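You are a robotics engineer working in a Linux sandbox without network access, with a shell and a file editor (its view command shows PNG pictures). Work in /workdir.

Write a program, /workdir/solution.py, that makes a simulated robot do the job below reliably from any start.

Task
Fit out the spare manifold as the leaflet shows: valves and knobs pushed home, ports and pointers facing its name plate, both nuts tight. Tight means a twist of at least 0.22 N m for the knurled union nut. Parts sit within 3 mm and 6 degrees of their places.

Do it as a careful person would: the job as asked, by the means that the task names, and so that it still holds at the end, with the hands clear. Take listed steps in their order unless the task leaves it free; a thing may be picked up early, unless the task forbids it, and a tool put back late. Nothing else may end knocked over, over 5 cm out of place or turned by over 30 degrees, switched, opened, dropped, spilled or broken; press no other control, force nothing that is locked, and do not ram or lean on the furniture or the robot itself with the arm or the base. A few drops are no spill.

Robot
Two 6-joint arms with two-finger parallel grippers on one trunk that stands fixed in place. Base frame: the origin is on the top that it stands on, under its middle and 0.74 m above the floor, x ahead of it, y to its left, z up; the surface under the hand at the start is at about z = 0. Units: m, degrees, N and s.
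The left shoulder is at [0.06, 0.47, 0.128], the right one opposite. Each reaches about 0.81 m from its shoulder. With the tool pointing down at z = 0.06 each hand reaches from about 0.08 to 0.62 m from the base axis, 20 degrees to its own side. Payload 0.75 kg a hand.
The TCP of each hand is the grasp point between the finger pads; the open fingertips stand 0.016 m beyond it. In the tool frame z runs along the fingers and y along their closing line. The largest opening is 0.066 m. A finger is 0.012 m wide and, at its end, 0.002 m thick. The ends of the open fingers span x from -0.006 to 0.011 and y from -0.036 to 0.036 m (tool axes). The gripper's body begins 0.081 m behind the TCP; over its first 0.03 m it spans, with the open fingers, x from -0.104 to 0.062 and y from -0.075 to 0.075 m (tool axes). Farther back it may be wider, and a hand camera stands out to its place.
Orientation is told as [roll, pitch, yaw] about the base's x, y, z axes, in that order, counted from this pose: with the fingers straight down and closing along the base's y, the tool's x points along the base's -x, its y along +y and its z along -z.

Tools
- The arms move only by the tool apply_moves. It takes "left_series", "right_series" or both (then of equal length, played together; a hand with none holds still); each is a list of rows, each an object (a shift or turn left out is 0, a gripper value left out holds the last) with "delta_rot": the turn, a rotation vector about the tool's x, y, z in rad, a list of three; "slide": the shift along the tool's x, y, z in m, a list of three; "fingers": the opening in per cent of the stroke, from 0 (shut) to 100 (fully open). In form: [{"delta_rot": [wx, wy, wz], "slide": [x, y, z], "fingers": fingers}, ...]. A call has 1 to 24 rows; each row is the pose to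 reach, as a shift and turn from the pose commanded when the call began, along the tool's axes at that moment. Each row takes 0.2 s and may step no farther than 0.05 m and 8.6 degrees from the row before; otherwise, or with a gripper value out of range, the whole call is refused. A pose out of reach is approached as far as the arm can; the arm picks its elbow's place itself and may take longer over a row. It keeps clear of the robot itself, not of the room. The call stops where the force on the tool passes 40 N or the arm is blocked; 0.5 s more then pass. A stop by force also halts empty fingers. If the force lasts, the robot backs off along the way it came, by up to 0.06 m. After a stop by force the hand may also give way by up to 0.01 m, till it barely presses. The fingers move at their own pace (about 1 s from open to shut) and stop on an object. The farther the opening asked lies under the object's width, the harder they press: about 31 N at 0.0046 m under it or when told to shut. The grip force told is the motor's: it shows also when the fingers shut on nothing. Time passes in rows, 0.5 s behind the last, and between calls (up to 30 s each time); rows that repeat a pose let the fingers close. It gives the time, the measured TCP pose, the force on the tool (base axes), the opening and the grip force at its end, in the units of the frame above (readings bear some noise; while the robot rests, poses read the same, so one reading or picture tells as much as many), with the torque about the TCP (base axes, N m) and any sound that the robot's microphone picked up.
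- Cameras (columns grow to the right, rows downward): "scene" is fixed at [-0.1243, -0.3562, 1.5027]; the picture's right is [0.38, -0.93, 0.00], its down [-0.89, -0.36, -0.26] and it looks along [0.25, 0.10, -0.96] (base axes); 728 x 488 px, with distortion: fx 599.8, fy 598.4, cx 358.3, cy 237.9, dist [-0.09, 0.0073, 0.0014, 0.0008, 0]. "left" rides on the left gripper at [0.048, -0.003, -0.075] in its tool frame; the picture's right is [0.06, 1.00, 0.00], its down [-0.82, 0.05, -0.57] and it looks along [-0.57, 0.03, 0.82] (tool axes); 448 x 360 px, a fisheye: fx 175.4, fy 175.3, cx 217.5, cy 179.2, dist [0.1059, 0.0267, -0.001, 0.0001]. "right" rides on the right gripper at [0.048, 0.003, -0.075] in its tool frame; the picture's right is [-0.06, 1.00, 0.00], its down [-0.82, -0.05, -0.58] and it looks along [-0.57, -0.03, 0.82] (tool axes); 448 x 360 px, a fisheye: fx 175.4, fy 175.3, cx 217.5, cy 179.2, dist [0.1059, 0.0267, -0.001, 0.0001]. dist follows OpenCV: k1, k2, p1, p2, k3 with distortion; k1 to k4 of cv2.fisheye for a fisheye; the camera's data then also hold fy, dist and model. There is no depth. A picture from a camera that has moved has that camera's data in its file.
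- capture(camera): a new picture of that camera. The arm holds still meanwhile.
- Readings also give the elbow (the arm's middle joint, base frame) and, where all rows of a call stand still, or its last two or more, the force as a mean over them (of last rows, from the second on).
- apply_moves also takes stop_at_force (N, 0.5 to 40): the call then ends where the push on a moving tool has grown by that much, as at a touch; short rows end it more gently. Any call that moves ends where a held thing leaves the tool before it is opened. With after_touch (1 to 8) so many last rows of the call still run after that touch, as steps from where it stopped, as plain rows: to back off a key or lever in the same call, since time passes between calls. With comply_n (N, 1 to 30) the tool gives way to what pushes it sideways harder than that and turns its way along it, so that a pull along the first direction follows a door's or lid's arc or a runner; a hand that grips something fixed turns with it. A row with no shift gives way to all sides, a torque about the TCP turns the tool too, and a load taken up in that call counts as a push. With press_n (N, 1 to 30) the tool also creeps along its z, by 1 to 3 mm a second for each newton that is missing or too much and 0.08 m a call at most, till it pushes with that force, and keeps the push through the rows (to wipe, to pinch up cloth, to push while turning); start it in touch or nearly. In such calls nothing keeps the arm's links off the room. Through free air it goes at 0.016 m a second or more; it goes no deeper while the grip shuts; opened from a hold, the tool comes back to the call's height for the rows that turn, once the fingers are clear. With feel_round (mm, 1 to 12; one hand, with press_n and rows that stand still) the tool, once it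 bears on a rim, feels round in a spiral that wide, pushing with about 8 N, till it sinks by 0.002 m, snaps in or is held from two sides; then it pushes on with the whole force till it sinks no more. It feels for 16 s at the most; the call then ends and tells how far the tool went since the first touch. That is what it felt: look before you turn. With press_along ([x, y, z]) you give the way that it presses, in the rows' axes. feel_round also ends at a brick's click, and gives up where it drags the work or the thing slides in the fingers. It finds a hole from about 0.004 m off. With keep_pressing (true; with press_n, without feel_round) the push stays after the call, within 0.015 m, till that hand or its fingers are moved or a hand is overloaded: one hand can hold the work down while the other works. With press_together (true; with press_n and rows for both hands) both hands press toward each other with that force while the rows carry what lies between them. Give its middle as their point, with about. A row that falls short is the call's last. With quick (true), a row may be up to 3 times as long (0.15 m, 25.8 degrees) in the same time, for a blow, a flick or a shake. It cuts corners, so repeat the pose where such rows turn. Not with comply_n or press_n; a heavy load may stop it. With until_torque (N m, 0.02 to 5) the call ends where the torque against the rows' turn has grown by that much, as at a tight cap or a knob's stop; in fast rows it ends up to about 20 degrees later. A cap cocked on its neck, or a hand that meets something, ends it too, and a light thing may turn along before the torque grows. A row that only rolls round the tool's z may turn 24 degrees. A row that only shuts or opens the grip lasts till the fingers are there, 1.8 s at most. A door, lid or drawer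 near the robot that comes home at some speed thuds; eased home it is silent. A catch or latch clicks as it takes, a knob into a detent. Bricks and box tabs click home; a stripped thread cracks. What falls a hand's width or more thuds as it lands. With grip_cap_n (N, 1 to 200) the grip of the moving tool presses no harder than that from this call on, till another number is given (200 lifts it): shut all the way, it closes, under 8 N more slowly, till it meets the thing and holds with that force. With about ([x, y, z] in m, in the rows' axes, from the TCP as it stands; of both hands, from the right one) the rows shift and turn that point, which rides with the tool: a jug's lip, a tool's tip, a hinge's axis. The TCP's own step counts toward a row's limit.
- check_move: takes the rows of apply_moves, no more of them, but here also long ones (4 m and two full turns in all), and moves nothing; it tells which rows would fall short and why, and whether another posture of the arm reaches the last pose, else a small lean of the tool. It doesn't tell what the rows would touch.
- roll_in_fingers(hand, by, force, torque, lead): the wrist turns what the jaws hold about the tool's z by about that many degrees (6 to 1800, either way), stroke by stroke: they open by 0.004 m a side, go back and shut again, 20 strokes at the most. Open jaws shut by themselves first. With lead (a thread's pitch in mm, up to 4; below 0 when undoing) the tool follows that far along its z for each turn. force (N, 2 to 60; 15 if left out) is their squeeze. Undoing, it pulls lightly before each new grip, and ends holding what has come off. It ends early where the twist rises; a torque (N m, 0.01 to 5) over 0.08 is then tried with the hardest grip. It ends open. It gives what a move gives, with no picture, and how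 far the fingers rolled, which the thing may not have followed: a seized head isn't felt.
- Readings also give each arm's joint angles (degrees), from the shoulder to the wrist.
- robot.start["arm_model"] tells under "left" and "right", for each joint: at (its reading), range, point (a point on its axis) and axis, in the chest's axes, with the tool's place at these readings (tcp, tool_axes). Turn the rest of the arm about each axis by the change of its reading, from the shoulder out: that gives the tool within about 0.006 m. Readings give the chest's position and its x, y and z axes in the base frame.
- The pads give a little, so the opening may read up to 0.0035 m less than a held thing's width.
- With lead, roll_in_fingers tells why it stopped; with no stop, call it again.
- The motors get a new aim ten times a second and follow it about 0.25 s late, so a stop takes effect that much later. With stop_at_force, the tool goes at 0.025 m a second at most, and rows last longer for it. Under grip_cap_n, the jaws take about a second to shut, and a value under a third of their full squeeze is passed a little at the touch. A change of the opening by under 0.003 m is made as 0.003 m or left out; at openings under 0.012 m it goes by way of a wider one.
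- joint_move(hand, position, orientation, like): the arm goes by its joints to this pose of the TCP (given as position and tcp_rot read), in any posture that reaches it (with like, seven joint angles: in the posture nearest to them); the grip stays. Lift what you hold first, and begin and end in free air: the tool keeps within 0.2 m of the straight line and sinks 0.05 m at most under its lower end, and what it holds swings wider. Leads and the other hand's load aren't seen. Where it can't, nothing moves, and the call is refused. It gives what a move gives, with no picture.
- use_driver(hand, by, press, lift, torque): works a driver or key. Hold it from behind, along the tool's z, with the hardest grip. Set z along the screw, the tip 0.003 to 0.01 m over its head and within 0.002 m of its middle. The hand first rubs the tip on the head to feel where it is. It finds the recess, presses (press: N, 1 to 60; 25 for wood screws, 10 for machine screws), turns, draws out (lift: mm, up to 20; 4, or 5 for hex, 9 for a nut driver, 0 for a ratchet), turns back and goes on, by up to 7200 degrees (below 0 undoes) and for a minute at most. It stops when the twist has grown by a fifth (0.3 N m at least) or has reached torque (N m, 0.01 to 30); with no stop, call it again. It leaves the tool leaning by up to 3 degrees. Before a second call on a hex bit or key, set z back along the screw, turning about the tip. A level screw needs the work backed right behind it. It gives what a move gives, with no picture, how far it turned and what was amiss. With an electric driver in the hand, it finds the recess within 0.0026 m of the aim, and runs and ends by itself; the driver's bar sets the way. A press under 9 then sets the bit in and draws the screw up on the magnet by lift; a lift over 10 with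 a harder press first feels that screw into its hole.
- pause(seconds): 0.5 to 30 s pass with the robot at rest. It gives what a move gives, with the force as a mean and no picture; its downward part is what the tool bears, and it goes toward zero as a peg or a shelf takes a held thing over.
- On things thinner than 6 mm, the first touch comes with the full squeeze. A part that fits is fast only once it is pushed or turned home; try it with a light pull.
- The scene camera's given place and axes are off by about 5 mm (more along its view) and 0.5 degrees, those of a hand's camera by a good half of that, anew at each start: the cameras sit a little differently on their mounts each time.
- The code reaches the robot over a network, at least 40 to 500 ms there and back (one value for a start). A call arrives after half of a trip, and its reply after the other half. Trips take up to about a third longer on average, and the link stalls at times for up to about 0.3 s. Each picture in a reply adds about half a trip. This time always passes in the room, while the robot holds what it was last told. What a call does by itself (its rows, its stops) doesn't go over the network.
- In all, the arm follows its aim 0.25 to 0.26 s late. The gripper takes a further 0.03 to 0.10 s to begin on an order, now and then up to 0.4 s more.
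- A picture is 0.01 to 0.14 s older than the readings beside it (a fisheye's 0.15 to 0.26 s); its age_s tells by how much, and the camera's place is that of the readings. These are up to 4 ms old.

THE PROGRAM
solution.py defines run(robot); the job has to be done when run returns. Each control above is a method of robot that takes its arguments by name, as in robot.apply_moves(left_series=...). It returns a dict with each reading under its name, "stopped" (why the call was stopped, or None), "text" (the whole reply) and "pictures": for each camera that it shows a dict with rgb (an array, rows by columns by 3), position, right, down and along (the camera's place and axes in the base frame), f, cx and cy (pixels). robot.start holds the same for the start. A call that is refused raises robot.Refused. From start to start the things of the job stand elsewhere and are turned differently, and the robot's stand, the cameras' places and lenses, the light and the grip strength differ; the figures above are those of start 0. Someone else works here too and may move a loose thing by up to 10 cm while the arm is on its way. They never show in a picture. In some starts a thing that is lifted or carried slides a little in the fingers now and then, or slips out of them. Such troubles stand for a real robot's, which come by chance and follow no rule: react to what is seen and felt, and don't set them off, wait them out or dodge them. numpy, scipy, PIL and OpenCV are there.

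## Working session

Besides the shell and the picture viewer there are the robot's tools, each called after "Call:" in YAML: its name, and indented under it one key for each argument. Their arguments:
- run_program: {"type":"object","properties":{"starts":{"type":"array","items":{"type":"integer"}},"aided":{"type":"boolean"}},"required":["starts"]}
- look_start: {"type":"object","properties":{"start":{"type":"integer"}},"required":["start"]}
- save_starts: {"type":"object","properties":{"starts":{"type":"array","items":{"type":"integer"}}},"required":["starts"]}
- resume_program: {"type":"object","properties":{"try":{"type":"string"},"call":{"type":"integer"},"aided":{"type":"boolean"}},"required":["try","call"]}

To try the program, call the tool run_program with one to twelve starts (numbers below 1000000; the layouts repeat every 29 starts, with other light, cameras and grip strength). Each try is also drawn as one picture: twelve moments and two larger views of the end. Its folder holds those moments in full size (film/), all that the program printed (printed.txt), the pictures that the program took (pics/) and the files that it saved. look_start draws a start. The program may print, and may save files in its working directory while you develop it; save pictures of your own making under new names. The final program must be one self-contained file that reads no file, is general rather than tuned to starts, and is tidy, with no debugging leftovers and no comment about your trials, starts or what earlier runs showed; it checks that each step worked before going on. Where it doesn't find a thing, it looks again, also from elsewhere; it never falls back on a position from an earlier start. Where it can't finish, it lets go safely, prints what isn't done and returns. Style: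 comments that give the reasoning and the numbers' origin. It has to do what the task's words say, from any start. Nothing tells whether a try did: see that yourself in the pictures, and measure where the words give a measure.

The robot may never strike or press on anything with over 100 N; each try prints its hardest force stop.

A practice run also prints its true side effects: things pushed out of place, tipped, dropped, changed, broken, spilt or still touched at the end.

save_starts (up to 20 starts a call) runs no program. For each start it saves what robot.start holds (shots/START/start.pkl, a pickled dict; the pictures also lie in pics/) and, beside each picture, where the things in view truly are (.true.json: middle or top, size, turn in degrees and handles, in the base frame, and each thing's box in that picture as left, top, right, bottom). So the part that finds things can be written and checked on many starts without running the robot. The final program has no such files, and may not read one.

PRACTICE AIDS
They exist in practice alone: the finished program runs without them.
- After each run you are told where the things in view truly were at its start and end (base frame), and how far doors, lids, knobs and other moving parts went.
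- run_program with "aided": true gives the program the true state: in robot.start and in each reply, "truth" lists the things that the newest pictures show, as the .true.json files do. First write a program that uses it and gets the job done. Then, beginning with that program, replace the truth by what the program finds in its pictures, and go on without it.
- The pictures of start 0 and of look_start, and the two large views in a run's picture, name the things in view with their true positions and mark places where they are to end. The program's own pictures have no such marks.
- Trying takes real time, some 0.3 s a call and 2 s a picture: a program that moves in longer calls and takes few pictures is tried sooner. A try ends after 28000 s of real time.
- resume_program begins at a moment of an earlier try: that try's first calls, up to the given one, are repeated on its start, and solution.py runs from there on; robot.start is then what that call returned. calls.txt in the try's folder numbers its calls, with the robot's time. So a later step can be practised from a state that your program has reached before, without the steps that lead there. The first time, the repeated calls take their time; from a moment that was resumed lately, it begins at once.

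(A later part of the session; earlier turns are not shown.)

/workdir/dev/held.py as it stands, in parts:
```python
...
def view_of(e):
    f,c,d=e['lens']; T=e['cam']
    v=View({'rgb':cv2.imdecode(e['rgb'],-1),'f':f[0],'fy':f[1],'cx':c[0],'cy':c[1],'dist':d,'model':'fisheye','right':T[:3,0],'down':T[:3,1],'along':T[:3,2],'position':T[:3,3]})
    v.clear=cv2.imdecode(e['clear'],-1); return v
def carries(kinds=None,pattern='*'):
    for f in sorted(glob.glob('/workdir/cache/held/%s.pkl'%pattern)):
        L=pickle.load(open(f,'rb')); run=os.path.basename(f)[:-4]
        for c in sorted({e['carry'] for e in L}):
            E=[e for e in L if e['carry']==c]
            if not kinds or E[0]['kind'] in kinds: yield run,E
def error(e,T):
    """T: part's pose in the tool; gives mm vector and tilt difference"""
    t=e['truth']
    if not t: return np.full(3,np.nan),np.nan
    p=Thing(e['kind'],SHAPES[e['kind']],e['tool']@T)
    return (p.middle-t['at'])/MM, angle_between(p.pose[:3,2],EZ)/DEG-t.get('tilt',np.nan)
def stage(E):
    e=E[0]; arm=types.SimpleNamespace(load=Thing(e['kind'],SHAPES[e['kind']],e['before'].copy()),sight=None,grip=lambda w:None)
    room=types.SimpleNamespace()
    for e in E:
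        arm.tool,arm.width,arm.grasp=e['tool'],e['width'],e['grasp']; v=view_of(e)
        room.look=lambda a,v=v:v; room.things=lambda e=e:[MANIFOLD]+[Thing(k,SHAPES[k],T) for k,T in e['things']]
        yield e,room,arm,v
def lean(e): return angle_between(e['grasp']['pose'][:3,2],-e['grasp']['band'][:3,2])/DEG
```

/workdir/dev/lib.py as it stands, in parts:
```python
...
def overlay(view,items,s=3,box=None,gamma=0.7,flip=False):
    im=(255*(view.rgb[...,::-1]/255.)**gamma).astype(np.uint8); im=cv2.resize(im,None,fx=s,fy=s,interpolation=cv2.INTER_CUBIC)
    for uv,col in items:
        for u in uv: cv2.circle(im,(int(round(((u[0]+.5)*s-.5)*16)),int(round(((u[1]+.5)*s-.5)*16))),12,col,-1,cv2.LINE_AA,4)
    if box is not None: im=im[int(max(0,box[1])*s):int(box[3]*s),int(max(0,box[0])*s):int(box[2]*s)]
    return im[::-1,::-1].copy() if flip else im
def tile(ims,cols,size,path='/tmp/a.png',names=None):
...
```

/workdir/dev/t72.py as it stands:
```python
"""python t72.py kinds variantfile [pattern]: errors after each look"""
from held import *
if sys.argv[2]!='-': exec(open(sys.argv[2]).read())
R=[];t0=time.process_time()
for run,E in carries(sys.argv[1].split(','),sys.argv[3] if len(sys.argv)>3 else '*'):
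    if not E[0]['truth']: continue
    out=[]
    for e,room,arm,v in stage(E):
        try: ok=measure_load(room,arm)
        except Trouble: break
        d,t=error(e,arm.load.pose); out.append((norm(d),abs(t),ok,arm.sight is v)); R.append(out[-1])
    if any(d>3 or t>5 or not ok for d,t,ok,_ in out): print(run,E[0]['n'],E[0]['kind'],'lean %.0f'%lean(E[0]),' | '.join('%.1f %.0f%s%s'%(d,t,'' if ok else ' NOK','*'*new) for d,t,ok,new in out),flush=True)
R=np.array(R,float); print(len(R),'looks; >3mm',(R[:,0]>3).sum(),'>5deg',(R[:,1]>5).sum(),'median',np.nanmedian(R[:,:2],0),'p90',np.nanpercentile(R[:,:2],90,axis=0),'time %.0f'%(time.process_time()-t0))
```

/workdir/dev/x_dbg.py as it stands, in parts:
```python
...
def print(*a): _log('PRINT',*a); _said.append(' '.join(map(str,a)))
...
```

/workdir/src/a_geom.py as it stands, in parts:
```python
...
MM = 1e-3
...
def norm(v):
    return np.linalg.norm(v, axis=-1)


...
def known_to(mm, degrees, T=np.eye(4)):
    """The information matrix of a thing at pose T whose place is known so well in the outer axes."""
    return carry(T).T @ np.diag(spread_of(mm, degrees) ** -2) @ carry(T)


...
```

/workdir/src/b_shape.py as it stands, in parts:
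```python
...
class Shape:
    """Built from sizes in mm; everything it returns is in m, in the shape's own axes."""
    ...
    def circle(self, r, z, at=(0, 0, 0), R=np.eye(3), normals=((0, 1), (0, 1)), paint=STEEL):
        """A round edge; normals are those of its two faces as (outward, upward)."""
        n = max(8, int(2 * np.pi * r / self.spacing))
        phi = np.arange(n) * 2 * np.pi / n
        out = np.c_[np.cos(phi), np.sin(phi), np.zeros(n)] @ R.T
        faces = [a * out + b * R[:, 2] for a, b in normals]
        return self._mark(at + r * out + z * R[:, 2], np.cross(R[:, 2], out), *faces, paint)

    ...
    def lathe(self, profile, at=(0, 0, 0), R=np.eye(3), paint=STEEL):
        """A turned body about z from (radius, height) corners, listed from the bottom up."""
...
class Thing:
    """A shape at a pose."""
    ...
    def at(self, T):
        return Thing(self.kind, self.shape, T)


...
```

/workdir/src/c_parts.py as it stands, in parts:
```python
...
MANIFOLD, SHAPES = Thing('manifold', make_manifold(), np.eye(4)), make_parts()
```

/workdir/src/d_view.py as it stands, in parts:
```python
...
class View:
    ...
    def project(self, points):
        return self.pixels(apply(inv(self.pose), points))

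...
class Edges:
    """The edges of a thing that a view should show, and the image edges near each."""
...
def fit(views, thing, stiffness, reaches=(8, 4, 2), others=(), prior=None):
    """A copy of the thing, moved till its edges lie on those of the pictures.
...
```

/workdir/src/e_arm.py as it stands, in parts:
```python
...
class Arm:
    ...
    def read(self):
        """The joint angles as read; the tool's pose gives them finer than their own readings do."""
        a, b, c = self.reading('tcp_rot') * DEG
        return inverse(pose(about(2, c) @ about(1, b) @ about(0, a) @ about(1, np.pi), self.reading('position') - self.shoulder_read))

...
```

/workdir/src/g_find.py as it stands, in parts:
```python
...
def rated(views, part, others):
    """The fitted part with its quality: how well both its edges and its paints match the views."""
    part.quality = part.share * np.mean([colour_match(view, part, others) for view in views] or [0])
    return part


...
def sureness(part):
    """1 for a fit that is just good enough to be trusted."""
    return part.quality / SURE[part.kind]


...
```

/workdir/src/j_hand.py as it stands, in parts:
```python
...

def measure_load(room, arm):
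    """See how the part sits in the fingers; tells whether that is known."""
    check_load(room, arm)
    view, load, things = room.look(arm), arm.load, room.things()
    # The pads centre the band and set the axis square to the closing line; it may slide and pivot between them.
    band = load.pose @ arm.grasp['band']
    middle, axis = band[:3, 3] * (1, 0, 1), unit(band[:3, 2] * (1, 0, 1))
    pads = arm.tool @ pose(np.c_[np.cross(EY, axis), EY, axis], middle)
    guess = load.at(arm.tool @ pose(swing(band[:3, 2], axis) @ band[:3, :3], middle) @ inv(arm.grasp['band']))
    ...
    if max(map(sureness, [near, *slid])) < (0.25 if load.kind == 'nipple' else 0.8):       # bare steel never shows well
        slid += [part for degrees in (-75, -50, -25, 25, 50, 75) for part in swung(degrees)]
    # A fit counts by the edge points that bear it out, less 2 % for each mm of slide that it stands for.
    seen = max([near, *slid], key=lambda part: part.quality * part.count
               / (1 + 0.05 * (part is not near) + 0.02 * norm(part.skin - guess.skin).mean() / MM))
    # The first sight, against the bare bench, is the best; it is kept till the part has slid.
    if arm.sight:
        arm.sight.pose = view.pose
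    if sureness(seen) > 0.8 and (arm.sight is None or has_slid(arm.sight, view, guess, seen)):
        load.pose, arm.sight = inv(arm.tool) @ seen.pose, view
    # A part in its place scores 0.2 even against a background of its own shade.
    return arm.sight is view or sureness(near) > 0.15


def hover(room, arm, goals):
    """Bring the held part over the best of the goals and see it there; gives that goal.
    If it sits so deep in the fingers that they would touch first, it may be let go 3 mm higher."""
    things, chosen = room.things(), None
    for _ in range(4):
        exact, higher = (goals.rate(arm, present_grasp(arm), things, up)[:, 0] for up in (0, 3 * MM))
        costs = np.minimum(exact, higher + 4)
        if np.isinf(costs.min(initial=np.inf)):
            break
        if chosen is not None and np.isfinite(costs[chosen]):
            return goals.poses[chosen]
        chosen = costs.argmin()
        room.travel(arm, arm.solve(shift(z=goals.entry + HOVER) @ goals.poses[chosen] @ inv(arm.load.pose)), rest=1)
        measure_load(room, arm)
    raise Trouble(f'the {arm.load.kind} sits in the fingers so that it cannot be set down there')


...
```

```bash
cd /workdir/dev; cat > t74.py <<'EOF'
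"""radial profile at the nipple's top, from the planned (unslid) pose"""
from held import *
rs=np.arange(0,9.1,.25); out={}
for run,E in carries(['nipple']):
    e=E[0]
    if not e['truth']: continue
    d,t=error(e,e['before']); d2,_=error(e,e['after'])
    v=view_of(e); T=e['tool']@e['before']; g=Thing('nipple',SHAPES['nipple'],T)
    res=[]
    for sh in (SHAPES['nipple'],Shape(0.7).lathe([(13.5, 0), (13.5, 5.8), (6.8, 5.8), (6.8, 15), (6.5,29), (5.9, 40)]).circle(3.7, 40)):
        g.shape=sh
        p=rated([v],fit([v],g,known_to((4,4,4),(3,3,3)),(6,3,2),[]),[]); dd=(p.middle-e['truth']['at'])/MM
        res.append('%s s%.2f e%.2f'%(dd@e['tool'][:3,:3],sureness(p),p.share))
    print(run,e['n'],'lean %.0f'%lean(e),'before',d@e['tool'][:3,:3],*res)
EOF
export OMP_NUM_THREADS=1; python t74.py | sort -k4,4n
```

```text
026_start50 110 lean 0 before [ 0.09 -0.8  -0.63] [ 0.7  -0.05 -0.72] s0.72 e0.45 [ 0.49 -0.05 -0.32] s0.86 e0.53
026_start55 134 lean 0 before [ 0.9  -0.01  1.9 ] [-0.21 -1.22  3.7 ] s0.97 e0.54 [-0.21 -1.22  3.69] s1.17 e0.66
026_start57 137 lean 0 before [-0.32  0.74 -0.7 ] [-1.07  0.18  0.94] s0.71 e0.61 [-1.07  0.18  0.93] s0.84 e0.72
027_start109 118 lean 0 before [0.45 1.11 0.11] [-0.7   0.2   2.75] s0.62 e0.47 [-0.66  0.17  2.67] s0.75 e0.57
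027_start111 143 lean 0 before [-0.99 -0.33  1.07] [-2.01 -0.35  3.38] s0.73 e0.40 [-2.07 -0.35  3.51] s0.87 e0.48
027_start112 119 lean 0 before [-0.21 -0.79 -0.14] [-1.17 -0.47  2.37] s0.89 e0.53 [-1.18 -0.51  2.39] s1.06 e0.63
027_start112 232 lean 0 before [ 0.16  0.01 -0.05] [-0.83  0.4   2.25] s0.78 e0.49 [-0.89  0.36  2.4 ] s0.88 e0.56
027_start112 256 lean 0 before [ 0.14 -0.31  0.07] [-0.89 -0.07  2.16] s0.77 e0.45 [-0.88 -0.22  1.67] s0.75 e0.43
027_start112 279 lean 0 before [-0.35 -1.49  0.55] [-1.75 -0.8   3.07] s0.67 e0.48 [-1.77 -0.8   3.09] s0.81 e0.58
027_start112 302 lean 0 before [-0.07 -0.37  0.19] [-2.31 -0.35  4.1 ] s0.76 e0.46 [-2.33 -0.34  4.12] s0.91 e0.56
027_start112 325 lean 0 before [ 0.53 -1.28 -5.18] [ 0.55 -0.92 -2.19] s0.72 e0.41 [ 0.1  -1.04 -1.34] s0.83 e0.47
027_start112 350 lean 0 before [-0.09 -1.75 -1.71] [-0.52 -0.49  0.66] s0.77 e0.52 [-0.51 -0.53  0.62] s0.93 e0.62
027_start112 372 lean 0 before [-0.22  1.03 -0.57] [-2.12 -0.22  3.28] s0.75 e0.44 [-2.16 -0.22  3.36] s0.87 e0.51
027_start112 395 lean 0 before [-0.91 -0.88  2.25] [-1.94  0.04  3.22] s0.67 e0.47 [-2.04  0.06  3.45] s0.83 e0.59
027_start112 423 lean 0 before [0.01 0.97 0.37] [-1.54 -0.16  3.45] s0.77 e0.53 [-1.61 -0.21  3.62] s0.87 e0.60
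027_start112 445 lean 0 before [-0.16 -0.59 -4.17] [-1.    0.01  2.79] s0.78 e0.52 [-1.07  0.01  2.96] s0.91 e0.60
027_start112 470 lean 0 before [ 0.38 -1.73 -0.08] [-1.31 -0.57  2.67] s0.79 e0.45 [-1.47 -0.56  2.95] s0.88 e0.50
027_start113 116 lean 0 before [ 1.78 -0.56  1.48] [ 1.01 -0.27  2.47] s0.93 e0.54 [ 0.84 -0.89  3.87] s1.09 e0.63
028_start110 121 lean 0 before [0.72 0.36 0.25] [-1.1   0.63  3.7 ] s0.70 e0.41 [-1.19  0.59  3.9 ] s0.79 e0.47
028_start112 111 lean 0 before [-0.75 -0.45  1.46] [-1.55 -0.2   2.04] s0.75 e0.49 [-1.58 -0.2   2.09] s0.86 e0.57
028_start112 199 lean 0 before [-1.16 -0.98  1.28] [-2.   -0.39  3.27] s0.79 e0.49 [-2.03 -0.38  3.3 ] s0.93 e0.57
028_start112 87 lean 0 before [-0.65  1.5   0.46] [-1.4   0.26  0.69] s0.72 e0.41 [-1.43  0.26  0.72] s0.87 e0.50
028_start113 415 lean 0 before [0.07 1.18 3.35] [-2.92  1.1  11.36] s0.79 e0.45 [-3.08  1.04 11.77] s0.97 e0.56
029_start117 163 lean 0 before [ 0.58 -2.36  0.71] [-0.66 -0.24  3.47] s0.78 e0.44 [-0.66 -0.23  3.46] s0.92 e0.51
029_start121 170 lean 0 before [0.16 1.96 1.05] [-2.03  1.05  2.98] s0.83 e0.47 [-1.89  1.09  2.64] s0.97 e0.56
029_start123 124 lean 0 before [-1.01 -1.15  0.39] [-1.83 -0.84 -0.55] s0.75 e0.44 [-1.93 -0.84 -0.38] s0.92 e0.54
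029_start124 118 lean 0 before [-1.17 -1.53  1.93] [-1.36 -1.15  4.22] s0.86 e0.62 [-1.31 -1.19  4.06] s0.98 e0.71
029_start141 130 lean 0 before [-1.28  0.12  0.17] [-3.24  0.52  1.81] s0.64 e0.35 [-2.33 -0.08  1.96] s0.79 e0.44
030_start127 138 lean 0 before [ 0.04  1.32 -0.5 ] [-0.67  0.7   1.94] s0.81 e0.54 [-0.67  0.71  1.93] s0.92 e0.61
030_start129 112 lean 0 before [-1.36 -1.8  -1.6 ] [-1.72 -1.02  0.37] s0.98 e0.52 [-1.7  -1.01  0.33] s1.13 e0.60
030_start137 189 lean 0 before [-0.19 -0.85  0.27] [-0.88  0.45  1.79] s0.82 e0.49 [-0.92  0.45  1.87] s1.00 e0.60
030_start144 135 lean 0 before [-0.7   1.19 -1.5 ] [-0.42  0.72 -0.02] s0.65 e0.46 [ 0.    0.75 -1.38] s0.76 e0.53
035_start166 127 lean 0 before [-0.9   1.5  -0.13] [-1.46  0.2   0.54] s0.65 e0.61 [-1.5   0.17  0.6 ] s0.76 e0.70
035_start167 115 lean 0 before [-0.79  1.77 -1.  ] [-1.25  0.93  1.05] s0.97 e0.53 [-1.83  0.9   2.24] s1.16 e0.63
036_start308 163 lean 0 before [-0.95  0.66  2.5 ] [-2.79  0.93  2.71] s0.81 e0.51 [-2.84  0.91  2.79] s0.97 e0.61
036_start308 186 lean 0 before [ 0.08 -2.14  2.1 ] [-0.76  1.03  3.01] s0.98 e0.56 [-0.77  1.    3.03] s1.17 e0.66
036_start309 190 lean 0 before [-0.04  0.    0.7 ] [-1.73  0.35  3.94] s0.84 e0.51 [-1.7   0.36  3.86] s0.99 e0.61
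036_start309 210 lean 0 before [-0.31 -0.26 -1.55] [-0.44 -0.43  1.41] s0.67 e0.48 [-0.46 -0.43  1.45] s0.79 e0.57
036_start310 221 lean 0 before [0.35 0.81 0.65] [-2.08 -0.09  3.58] s0.73 e0.55 [-2.06 -0.1   3.55] s0.86 e0.66
036_start310 241 lean 0 before [-1.75 -1.81  0.3 ] [-2.01 -1.13  1.65] s0.80 e0.51 [-1.99 -1.13  1.62] s0.93 e0.60
036_start312 160 lean 0 before [-0.01  0.82  0.12] [-0.76  0.63  1.85] s0.76 e0.51 [-0.83  0.64  2.03] s0.89 e0.61
036_start312 187 lean 0 before [-0.16  0.14  0.03] [-3.54  0.64  6.55] s0.67 e0.45 [-3.47  0.64  6.44] s0.79 e0.54
036_start312 210 lean 0 before [0.02 0.78 0.86] [-0.98  0.91  3.08] s0.75 e0.46 [-1.    0.9   3.11] s0.91 e0.55
038_start311 131 lean 0 before [ -1.29   0.96 -13.01] [ -0.39   0.61 -14.86] s0.54 e0.29 [ -0.55   1.   -12.12] s0.59 e0.31
038_start311 320 lean 0 before [-0.25  0.05 -0.02] [-0.08  0.46 -1.18] s0.65 e0.40 [-0.12  0.46 -1.07] s0.76 e0.46
038_start312 140 lean 0 before [-0.47  0.51  0.  ] [-2.84  0.51  2.7 ] s0.75 e0.43 [-2.84  0.52  2.72] s0.90 e0.52
039_start340 131 lean 0 before [-1.29 -1.8  -1.19] [-1.95 -0.66  0.91] s0.64 e0.50 [-1.97 -0.66  0.94] s0.78 e0.60
039_start341 142 lean 0 before [-0.52  0.11 -6.01] [-0.6   0.29 -0.19] s0.70 e0.38 [-0.55  0.29 -0.69] s0.82 e0.45
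039_start343 124 lean 0 before [-0.66  0.24  0.94] [-0.84  0.61  1.3 ] s0.75 e0.45 [-0.83  0.6   1.28] s0.89 e0.54
027_start105 134 lean 15 before [-1.35  0.46 -0.1 ] [ 0.31  0.   -1.83] s1.06 e0.52 [-2.43  0.03  0.88] s1.00 e0.50
028_start105 361 lean 15 before [-1.31 -0.46 -0.24] [ 0.13 -0.6  -2.49] s1.04 e0.51 [-2.13 -0.52 -0.69] s0.95 e0.47
029_start118 116 lean 15 before [ 0.14 -0.15  0.  ] [ 0.06 -0.57 -0.69] s1.06 e0.57 [ 0.05 -0.57 -0.65] s1.23 e0.67
029_start125 116 lean 15 before [-0.35 -0.95  1.02] [-1.68 -0.99  1.98] s0.94 e0.58 [-1.7  -0.99  2.02] s1.06 e0.65
030_start128 112 lean 15 before [-2.15  0.84  0.91] [-0.35  0.47 -0.43] s0.96 e0.54 [-0.64  0.49  0.07] s1.06 e0.60
035_start163 108 lean 15 before [-1.8  -1.83  0.04] [-2.56 -0.06  0.7 ] s0.75 e0.39 [-2.29 -0.08  0.59] s0.87 e0.44
035_start164 142 lean 15 before [-0.43 -1.18  0.7 ] [-0.49 -0.04  0.67] s1.19 e0.64 [-0.54 -0.05  0.75] s1.36 e0.73
035_start165 138 lean 15 before [ 0.91 -0.41  0.57] [ 0.77  0.11 -0.05] s1.11 e0.57 [0.69 0.13 0.08] s1.22 e0.62
036_start308 135 lean 15 before [-1.02  0.16  0.75] [-0.71 -0.4  -0.33] s1.01 e0.52 [-0.63 -0.45 -0.68] s1.10 e0.57
036_start309 159 lean 15 before [ 0.51 -0.46  0.83] [ 0.44 -0.29  0.54] s1.11 e0.59 [ 0.25 -0.32  0.9 ] s1.23 e0.65
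036_start310 196 lean 15 before [-0.38  1.07  0.98] [0.24 0.66 0.02] s0.99 e0.53 [0.23 0.65 0.01] s1.14 e0.62
038_start308 123 lean 15 before [-0.52 -0.96 -0.04] [-0.4  -0.66 -0.8 ] s0.99 e0.52 [-0.52 -0.66 -0.51] s1.13 e0.60
038_start309 133 lean 15 before [-0.18 -0.52  0.55] [-0.58  0.43  1.03] s1.05 e0.58 [-0.58  0.43  1.03] s1.18 e0.65
038_start310 160 lean 15 before [ 0.15 -0.28  0.68] [ 0.31 -0.59 -0.18] s1.15 e0.59 [ 0.26 -0.61 -0.08] s1.29 e0.66
039_start337 111 lean 15 before [-1.82 -0.6  -0.62] [-0.16 -0.18 -2.04] s1.13 e0.57 [-2.32  0.06  0.16] s0.94 e0.48
039_start338 130 lean 15 before [0.05 0.13 0.11] [-0.16 -0.28 -0.56] s1.31 e0.66 [-0.25 -0.26 -0.39] s1.45 e0.73
039_start339 172 lean 15 before [0.41 0.01 0.31] [ 0.19 -0.09  0.42] s1.01 e0.50 [ 0.09 -0.08  0.69] s1.16 e0.57
039_start342 119 lean 15 before [-0.18  0.91 -0.32] [-0.93  0.11  0.72] s1.23 e0.60 [-0.93  0.11  0.71] s1.45 e0.70
026_start81 118 lean 30 before [-1.13  0.52 -1.19] [-1.87  0.07 -0.12] s1.00 e0.50 [-1.91  0.08  0.  ] s1.12 e0.56
026_start91 130 lean 30 before [ 0.66 -0.07  0.94] [-0.47  0.04  1.26] s1.06 e0.51 [-0.63  0.1   1.81] s1.15 e0.56
027_start110 115 lean 30 before [-0.46 -0.38  0.57] [-1.74 -1.1   1.64] s1.21 e0.64 [-1.19 -1.06  0.72] s1.26 e0.67
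027_start114 118 lean 30 before [-0.55  0.35  0.41] [-1.15 -0.14  0.51] s1.19 e0.66 [-1.16 -0.15  0.54] s1.34 e0.74
028_start110 220 lean 30 before [ 0.01 -0.08  1.2 ] [-2.88  0.42  5.75] s1.57 e0.72 [-2.96  0.64  5.91] s1.67 e0.77
028_start110 97 lean 30 before [ 0.1  -1.18  0.6 ] [-1.85 -1.17  3.46] s1.22 e0.64 [-1.28 -1.27  2.42] s1.27 e0.66
030_start126 202 lean 30 before [-0.09  0.04  0.09] [-0.77 -0.02  0.26] s1.34 e0.72 [-0.77 -0.02  0.25] s1.50 e0.80
030_start133 127 lean 30 before [0.99 0.88 0.05] [ 0.62  1.02 -0.09] s0.94 e0.62 [ 0.59  1.02 -0.03] s1.07 e0.71
035_start168 173 lean 30 before [ 0.28  0.17 -0.44] [0.15 0.28 0.13] s1.13 e0.65 [ 0.24  0.09 -0.2 ] s1.19 e0.69
027_start112 206 lean 90 before [-0.96 -0.74  0.53] [-1.01 -0.14  0.92] s1.32 e0.74 [-1.   -0.14  0.87] s1.36 e0.77
034_start218 133 lean 90 before [-0.52  0.46  0.93] [0.18 0.55 0.73] s1.31 e0.65 [0.14 0.57 0.95] s1.37 e0.68
035_start160 196 lean 90 before [0.04 1.44 0.14] [-0.06  0.81  0.89] s1.38 e0.71 [-0.04  0.79  0.8 ] s1.45 e0.74
027_start112 187 lean 105 before [-1.38 -1.05 -0.58] [-0.56 -0.31  0.83] s1.11 e0.70 [-0.56 -0.31  1.07] s1.15 e0.72
```

```bash
cd /workdir/dev; cat > t75.py <<'EOF'
from held import *
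D=[]
for run,E in carries(['nipple']):
    e=E[0]
    if not e['truth']: continue
    d,t=error(e,e['before'])
    if norm(d)<2.5: D.append((e,view_of(e),lean(e)))
def mk(rt=5.9,rb=3.7,rf=13.5,tf=5.8,top=40,rs=6.8,r29=6.5): return Shape(0.7).lathe([(rf, 0), (rf, tf), (rs, tf), (rs, 15), (r29,29), (rt, top)]).circle(rb, top)
def ev(**k):
    sh=mk(**k); R=[]
    for e,v,l in D:
        g=Thing('nipple',sh,e['tool']@e['before'])
        p=rated([v],fit([v],g,known_to((4,4,4),(3,3,3)),(6,3,2),[]),[]); p.shape=SHAPES['nipple']; dd=(p.middle-e['truth']['at'])/MM@e['tool'][:3,:3]
        R.append((l,*dd,p.share,sureness(p)))
    R=np.array(R); print(k,*['| lean %d bias %s sd %s share %.3f'%(a,R[m,1:4].mean(0),R[m,1:4].std(0),R[m,4].mean()) for a,m in((0,R[:,0]<5),(20,(R[:,0]>5)&(R[:,0]<40)))],flush=True)
for k in eval(sys.argv[1]): ev(**k)
EOF
export OMP_NUM_THREADS=1; python t75.py "[{}]+[dict(rt=r) for r in (5.0,5.3,5.6)]+[dict(rb=r) for r in (3.4,4.0,4.3)]+[dict(rf=r) for r in (12.8,13.1,13.8)]+[dict(tf=r) for r in (5,6.4)]+[dict(rs=r) for r in (6.4,7.1)]"
```

```text
{} | lean 0 bias [-1.28  0.05  2.26] sd [0.89 0.57 1.59] share 0.565 | lean 20 bias [-0.78 -0.12  0.61] sd [0.97 0.54 1.32] share 0.639
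{'rt': 5.0} | lean 0 bias [ 0.19  0.05 -1.62] sd [1.05 0.56 2.09] share 0.553 | lean 20 bias [-0.47 -0.06  0.01] sd [1.29 0.62 2.28] share 0.620
{'rt': 5.3} | lean 0 bias [-0.37  0.08 -0.23] sd [1.04 0.54 1.97] share 0.564 | lean 20 bias [-0.27 -0.09 -0.38] sd [1.28 0.57 1.91] share 0.642
{'rt': 5.6} | lean 0 bias [-0.85  0.07  1.04] sd [1.01 0.58 1.49] share 0.566 | lean 20 bias [-0.5  -0.13  0.1 ] sd [1.01 0.57 1.46] share 0.652
{'rb': 3.4} | lean 0 bias [-1.27  0.03  2.2 ] sd [0.92 0.56 1.7 ] share 0.558 | lean 20 bias [-0.79 -0.13  0.69] sd [0.97 0.61 1.75] share 0.601
{'rb': 4.0} | lean 0 bias [-1.41  0.03  2.48] sd [0.99 0.59 1.74] share 0.582 | lean 20 bias [-1.11 -0.08  1.31] sd [1.07 0.53 1.34] share 0.657
{'rb': 4.3} | lean 0 bias [-1.58  0.09  2.77] sd [0.93 0.6  1.84] share 0.581 | lean 20 bias [-1.42 -0.06  2.03] sd [1.12 0.53 1.42] share 0.652
{'rf': 12.8} | lean 0 bias [-0.04  0.12  0.36] sd [1.06 0.57 2.24] share 0.544 | lean 20 bias [ 0.19 -0.07 -1.08] sd [1.1  0.59 1.37] share 0.603
{'rf': 13.1} | lean 0 bias [-0.49  0.07  1.17] sd [0.79 0.57 1.71] share 0.561 | lean 20 bias [-0.15 -0.1  -0.49] sd [1.01 0.54 1.35] share 0.630
{'rf': 13.8} | lean 0 bias [-1.82  0.06  2.95] sd [0.87 0.55 1.39] share 0.558 | lean 20 bias [-1.15 -0.11  1.61] sd [0.92 0.57 1.87] share 0.638
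{'tf': 5} | lean 0 bias [-1.33  0.07  2.13] sd [0.89 0.59 1.68] share 0.556 | lean 20 bias [-0.91 -0.11  0.55] sd [1.   0.52 1.27] share 0.627
{'tf': 6.4} | lean 0 bias [-1.21  0.05  2.21] sd [0.91 0.55 1.38] share 0.567 | lean 20 bias [-0.68 -0.11  0.65] sd [1.03 0.55 1.42] share 0.635
{'rs': 6.4} | lean 0 bias [-1.35  0.09  2.43] sd [0.86 0.56 1.55] share 0.554 | lean 20 bias [-0.6  -0.12  0.48] sd [0.91 0.56 1.53] share 0.639
{'rs': 7.1} | lean 0 bias [-1.21  0.06  2.05] sd [0.93 0.58 1.66] share 0.562 | lean 20 bias [-0.81 -0.13  0.64] sd [1.01 0.54 1.2 ] share 0.631
```

```bash
cd /workdir/dev; export OMP_NUM_THREADS=1; python t75.py "[dict(rt=5.5,rb=3.9,rf=13.4),dict(rt=5.4,rb=4,rf=13.5),dict(rt=5.5,rb=4,rf=13.3,tf=6),dict(rt=5.6,rb=4,rf=13.2,tf=6)]"
cat > /tmp/v2.py <<'EOF'
SHAPES['nipple']=Shape(0.7).lathe([(13.4, 0), (13.4, 5.9), (6.8, 5.9), (6.8, 29), (5.5, 40)]).circle(3.9, 40)
EOF
cat > /tmp/v3.py <<'EOF'
SHAPES['nipple']=Shape(0.7).lathe([(13.4, 0), (13.4, 5.9), (6.7, 5.9), (6.7, 29), (5.5, 40)]).circle(3.9, 40)
import inspect as I
src=open('/workdir/src/j_hand.py').read(); a=src.index('def measure_load'); b=src.index('def hover')
exec(src[a:b].replace("sureness(seen) > 0.8","sureness(seen) > 0.65"))
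EOF
(python t72.py nipple /tmp/v2.py > /tmp/o1.txt &  python t72.py nipple /tmp/v3.py > /tmp/o2.txt; wait); cat /tmp/o1.txt; echo; cat /tmp/o2.txt
```

```text
{'rt': 5.5, 'rb': 3.9, 'rf': 13.4} | lean 0 bias [-0.48  0.07  0.37] sd [0.96 0.59 1.69] share 0.581 | lean 20 bias [-0.39 -0.09  0.02] sd [0.99 0.54 1.19] share 0.653
{'rt': 5.4, 'rb': 4, 'rf': 13.5} | lean 0 bias [-0.59  0.05  0.33] sd [0.98 0.57 1.36] share 0.571 | lean 20 bias [-0.67 -0.11  0.58] sd [1.15 0.55 1.61] share 0.647
{'rt': 5.5, 'rb': 4, 'rf': 13.3, 'tf': 6} | lean 0 bias [-0.34  0.04  0.29] sd [1.02 0.55 1.68] share 0.580 | lean 20 bias [-0.21 -0.07 -0.06] sd [0.94 0.54 1.34] share 0.653
{'rt': 5.6, 'rb': 4, 'rf': 13.2, 'tf': 6} | lean 0 bias [-0.28  0.05  0.43] sd [0.92 0.56 1.71] share 0.587 | lean 20 bias [-0.23 -0.06 -0.06] sd [0.97 0.54 1.29] share 0.649
028_start110 220 nipple lean 30 4.6 0* | 3.0 1 | 3.2 1
028_start112 87 nipple lean 0 5.7 6* | 2.4 2* | 2.4 2
028_start113 415 nipple lean 0 3.0 0* | 0.7 0 | 0.5 0
036_start309 190 nipple lean 0 1.5 0* | 3.8 1
039_start341 142 nipple lean 0 1.5 1* | 2.4 1 | 2.0 1 | 2.2 7 | 1.7 7
250 looks; >3mm 5 >5deg 3 median [1.12 0.49] p90 [2.03 1.43] time 23

028_start110 220 nipple lean 30 3.8 0* | 2.1 1 | 2.4 1
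028_start113 415 nipple lean 0 3.2 1* | 0.9 1 | 0.3 0
036_start308 186 nipple lean 0 1.1 1* | 5.9 1* | 5.8 3
036_start309 190 nipple lean 0 1.4 0* | 3.8 1
036_start312 187 nipple lean 0 3.3 4* | 1.5 1*
250 looks; >3mm 6 >5deg 0 median [1.11 0.5 ] p90 [2.03 1.47] time 23
```

```bash
cd /workdir/dev; export OMP_NUM_THREADS=1; 
cat > /tmp/v2.py <<'EOF'
SHAPES['nipple']=Shape(0.7).lathe([(13.3, 0), (13.3, 6), (6.8, 6), (6.8, 29), (5.5, 40)]).circle(4, 40)
EOF
cat > /tmp/v3.py <<'EOF'
SHAPES['nipple']=Shape(0.7).lathe([(13.3, 0), (13.3, 6), (6.8, 6), (6.8, 29), (5.5, 40)]).circle(4, 40)
src=open('/workdir/src/j_hand.py').read(); a=src.index('def measure_load'); b=src.index('def hover')
exec(src[a:b].replace("sureness(seen) > 0.8","sureness(seen) > 0.7"))
EOF
(python t72.py nipple /tmp/v2.py > /tmp/o1.txt &  python t72.py nipple /tmp/v3.py > /tmp/o2.txt; wait); cat /tmp/o1.txt; echo; cat /tmp/o2.txt; (python t72.py ring,plug,nut - > /tmp/o1.txt &  python t72.py knob - > /tmp/o2.txt; wait); cat /tmp/o1.txt; echo; cat /tmp/o2.txt
```

```text
027_start112 325 nipple lean 0 3.4 3* | 4.0 4 | 1.8 0*
028_start110 220 nipple lean 30 3.3 0* | 1.6 1 | 1.9 1
028_start113 415 nipple lean 0 3.2 1* | 0.9 1 | 0.3 0
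036_start309 190 nipple lean 0 1.4 0* | 3.8 1
039_start341 142 nipple lean 0 5.8 6* | 5.0 4 | 5.5 4 | 2.3 1* | 2.5 1
250 looks; >3mm 8 >5deg 1 median [1.08 0.48] p90 [2.07 1.24] time 19

027_start112 325 nipple lean 0 3.4 3* | 4.0 4 | 1.8 0*
028_start110 220 nipple lean 30 3.3 0* | 1.6 1 | 1.9 1
028_start113 415 nipple lean 0 3.2 1* | 0.9 1 | 0.3 0
036_start309 190 nipple lean 0 1.4 0* | 3.8 1
036_start312 187 nipple lean 0 2.6 4* | 3.3 3
039_start341 142 nipple lean 0 5.8 6* | 5.0 4 | 5.5 4 | 2.3 1* | 2.5 1
250 looks; >3mm 9 >5deg 1 median [1.07 0.46] p90 [2.1  1.26] time 18
026_start55 267 nut lean 0 1.5 1* | 3.0 1 | 2.4 1
026_start81 165 nut lean 15 1.3 5* | 3.2 6 | 2.3 6
027_start110 93 ring lean 0 2.1 1* | 2.1 1 | 3.1 1
027_start110 166 nut lean 15 3.4 6* | 3.6 6 | 3.2 6
027_start111 116 ring lean 30 0.9 1* | 4.3 0* | 0.9 1
028_start105 340 nut lean 0 2.6 0* | 3.3 1
028_start105 384 nut lean 0 2.9 1* | 3.2 1 | 1.7 1
028_start110 244 nut lean 15 2.8 6* | 2.5 6 | 3.1 6
028_start113 236 ring lean 0 0.9 178* | 1.4 179 | 8.7 178* | 2.6 172* | 2.5 175 | 2.4 175 | 3.2 175 | 1.4 168* | 0.3 178
028_start113 392 nut lean 0 1.2 0* | 3.3 0
028_start113 443 nut lean 0 4.1 0* | 2.1 0 | 2.0 1
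029_start117 218 nut lean 0 3.8 0* | 1.2 0 | 2.1 1
029_start121 312 nut lean 0 3.3 0* | 2.2 1 | 1.4 1
029_start124 143 plug lean 75 0.5 1* | 4.3 1 | 2.1 1
029_start125 141 plug lean 0 0.7 2* | 2.2 2* | 2.5 6* | 1.5 4* | 1.7 2*
029_start141 152 plug lean 0 1.0 1* | 0.5 1 | 5.6 9*
030_start126 156 ring lean 0 3.1 0* | 1.0 1 | 1.3 1
030_start126 256 nut lean 15 2.0 6* | 3.1 6 | 3.3 6
030_start127 191 nut lean 0 3.1 1* | 1.5 1 | 1.4 1
030_start128 188 nut lean 0 3.4 0* | 1.7 1 | 1.8 1*
030_start128 273 nut lean 0 3.6 1* | 1.3 0 | 1.5 1*
035_start165 276 nut lean 150 2.6 178* | 1.2 3
035_start165 294 nut lean 60 0.5 1* | 1.3 179 | 1.0 179 | 1.3 179 | 1.5 179 | 1.3 177* | 1.5 178 | 1.1 179 | 1.9 179 | 1.6 179 | 1.6 179 | 1.5 179 | 1.6 179 | 1.7 179 | 1.7 179 | 1.7 178 | 1.3 179 | 1.1 179 | 1.8 179
035_start165 424 nut lean 0 2.1 174* | 2.3 174 | 2.1 174 | 3.1 178 | 1.2 176* | 2.0 175* | 1.8 176 | 1.8 177* | 1.9 176* | 1.1 177* | 1.1 177 | 0.8 177 | 2.0 165
035_start165 509 nut lean 0 2.4 178* | 3.3 172* | 1.8 173 | 2.7 177* | 2.7 179 | 1.9 179 | 2.2 179 | 3.0 173* | 2.3 177 | 1.7 176* | 1.5 176 | 1.4 174* | 1.7 177 | 1.6 177 | 2.4 157*
035_start165 606 nut lean 0 3.4 173* | 2.8 173 | 2.5 173 | 1.7 176* | 2.2 179 | 1.6 173* | 2.6 177 | 2.0 177* | 1.3 179 | 2.0 175* | 1.8 178* | 1.2 177 | 1.8 145
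035_start165 691 nut lean 0 2.2 172* | 2.2 172 | 1.4 172 | 2.0 176* | 2.3 176 | 2.1 179* | 2.3 178 | 1.9 178* | 2.0 178 | 2.0 178* | 2.1 176* | 1.8 176 | 2.0 172*
035_start165 777 nut lean 0 2.2 173* | 2.4 173 | 1.9 173 | 2.0 177* | 2.2 175* | 2.3 172* | 2.4 173 | 2.1 178* | 2.3 177 | 7.7 179 | 3.4 166* | 3.5 166 | 4.1 166
035_start165 862 nut lean 0 2.4 174* | 2.3 174 | 2.5 168* | 1.5 171* | 2.2 170 | 2.4 177* | 3.5 179 | 4.4 164* | 4.2 166 | 4.1 166 | 1.0 172*
035_start165 934 nut lean 0 0.9 170* | 2.1 170 | 3.3 164* | 2.6 173* | 3.0 177 | 2.0 172* | 1.9 178 | 2.1 174* | 1.8 177* | 5.3 169* | 5.7 169 | 28.6 58* | 28.7 174 | 28.7 174 | 29.8 174
035_start166 258 nut lean 0 3.0 0* | 2.0 1 | 1.5 1
035_start168 221 nut lean 15 3.3 6* | 2.2 6 | 3.0 6
036_start308 111 ring lean 0 4.2 1* | 2.0 1* | 2.0 2
036_start308 236 nut lean 0 3.0 1* | 1.9 1 | 1.6 0
036_start308 297 nut lean 0 3.1 1* | 1.6 0 | 1.8 1
036_start309 75 ring lean 0 4.4 1* | 0.8 1 | 0.8 1
036_start309 301 nut lean 0 1.1 1* | 3.1 1*
036_start310 141 ring lean 0 7.0 2* | 7.1 2 | 8.3 1* | 0.5 1*
036_start310 266 plug lean 0 1.0 1* | 0.7 1 | 2.2 8*
036_start311 690 ring lean 0 0.6 0* | 0.9 1 | 0.4 0 | 0.9 2 | 1.9 1* | 1.4 2 | 1.5 0 | 1.9 2 | 1.8 0* | 1.3 1 | 1.2 1 | 1.3 1* | 1.3 1 | 4.7 1* | 4.2 0 | 4.3 1* | 3.6 0 | 1.8 0* | 1.5 1
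036_start311 850 plug lean 0 0.8 1* | 0.6 1 | 4.3 9*
036_start312 134 ring lean 0 4.6 1* | 2.9 2* | 3.2 3
036_start312 257 nut lean 15 3.5 2* | 2.2 2 | 2.4 2
036_start312 463 plug lean 0 0.7 2* | 0.7 2 | 1.4 4* | 0.3 1* | 2.4 6*
036_start313 94 ring lean 0 1.0 0* | 1.9 0 | 0.9 0 | 0.9 2 | 5.0 2* | 1.2 0* | 1.2 0 | 1.0 2 | 1.8 1 | 1.6 1 | 1.9 1 | 2.2 1 | 4.0 0* | 2.8 1* | 0.5 0* | 3.8 1* | 3.6 0 | 6.0 0* | 1.0 1*
036_start313 196 ring lean 0 1.6 1* | 1.6 1 | 8.5 1* | 0.8 0* | 0.5 0 | 0.9 1 | 0.7 1 | 1.6 1 | 0.6 0 | 0.6 1 | 0.8 0 | 1.7 1 | 0.8 0 | 0.6 1 | 0.6 1 | 1.0 1 | 0.5 1 | 1.8 1 | 1.6 3*
038_start310 213 nut lean 0 0.8 1* | 4.3 1 | 1.7 1
038_start311 441 nut lean 0 3.1 1* | 1.9 1 | 2.1 1
038_start312 166 plug lean 0 0.7 2* | 3.1 5* | 2.6 2*
039_start341 198 nut lean 15 3.1 2* | 1.5 2 | 1.8 2
039_start342 166 nut lean 15 3.3 8* | 4.1 9 | 4.2 8
1355 looks; >3mm 75 >5deg 145 median [1.35 0.82] p90 [2.5  5.87] time 111

026_start57 664 knob lean 75 3.1 0* | 2.0 1* | 2.6 1
027_start113 646 knob lean 75 3.6 0* | 0.5 0* | 0.6 1
027_start114 736 knob lean 90 5.4 1* | 1.2 1
029_start123 700 knob lean 75 3.3 0* | 0.7 1 | 1.3 1
029_start124 751 knob lean 75 3.1 0* | 1.1 1 | 1.2 1
030_start127 767 knob lean 90 3.0 0* | 1.0 0 | 1.1 0
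030_start144 821 knob lean 75 3.0 0* | 0.9 1 | 0.6 1
035_start168 732 knob lean 75 2.5 0* | 3.0 8* | 3.2 8* | 2.2 4* | 1.6 4 | 1.8 4 | 2.5 1* | 2.1 3 | 2.1 4 | 2.2 3 | 2.4 3 | 2.6 3 | 2.6 4 | 2.4 4 | 1.8 4 | 2.2 3 | 1.9 4 | 2.5 4 | 2.1 4 | 1.8 1*
038_start309 442 knob lean 75 1.3 0* | 0.4 1 | 4.7 0* | 7.4 1* | 7.4 5 | 7.8 6 | 6.9 5 | 7.1 6 | 6.9 6 | 7.2 6 | 7.3 6 | 7.3 6 | 7.4 6 | 7.6 6 | 7.4 6 | 7.5 6 | 7.7 6 | 8.0 5 | 2.0 0*
039_start338 544 knob lean 90 3.1 1* | 1.4 0* | 1.6 0
039_start339 689 knob lean 75 3.0 0* | 0.2 0 | 0.5 1
719 looks; >3mm 26 >5deg 15 median [1.07 0.54] p90 [2.06 1.42] time 61
```

```bash
cd /workdir/dev; cat > t76.py <<'EOF'
from held import *
ims=[];names=[]
for run,E in carries(['nut']):
    if not 10<lean(E[0])<20: continue
    for i,(e,room,arm,v) in enumerate(stage(E[:1])):
        measure_load(room,arm)
        p=Thing('nut',SHAPES['nut'],e['tool']@arm.load.pose); ed=Edges(v,p); b=Edges(v,p.at(e['tool']@e['before']))
        c=v.project(p.middle); ims.append(overlay(v,[(b.uv,(0,255,0)),(ed.uv,(0,0,255))],s=4,box=(c[0]-60,c[1]-60,c[0]+60,c[1]+60))); d,t=error(e,arm.load.pose); d0,t0=error(e,e['before']); names.append('%s e%.1f t%.0f (%.1f %.0f)'%(run[:3]+run[9:],norm(d),t,norm(d0),t0))
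print(len(ims)); tile(ims[:15],5,(380,380),names=names)
EOF
export OMP_NUM_THREADS=1; python t76.py
```

```text
32
```

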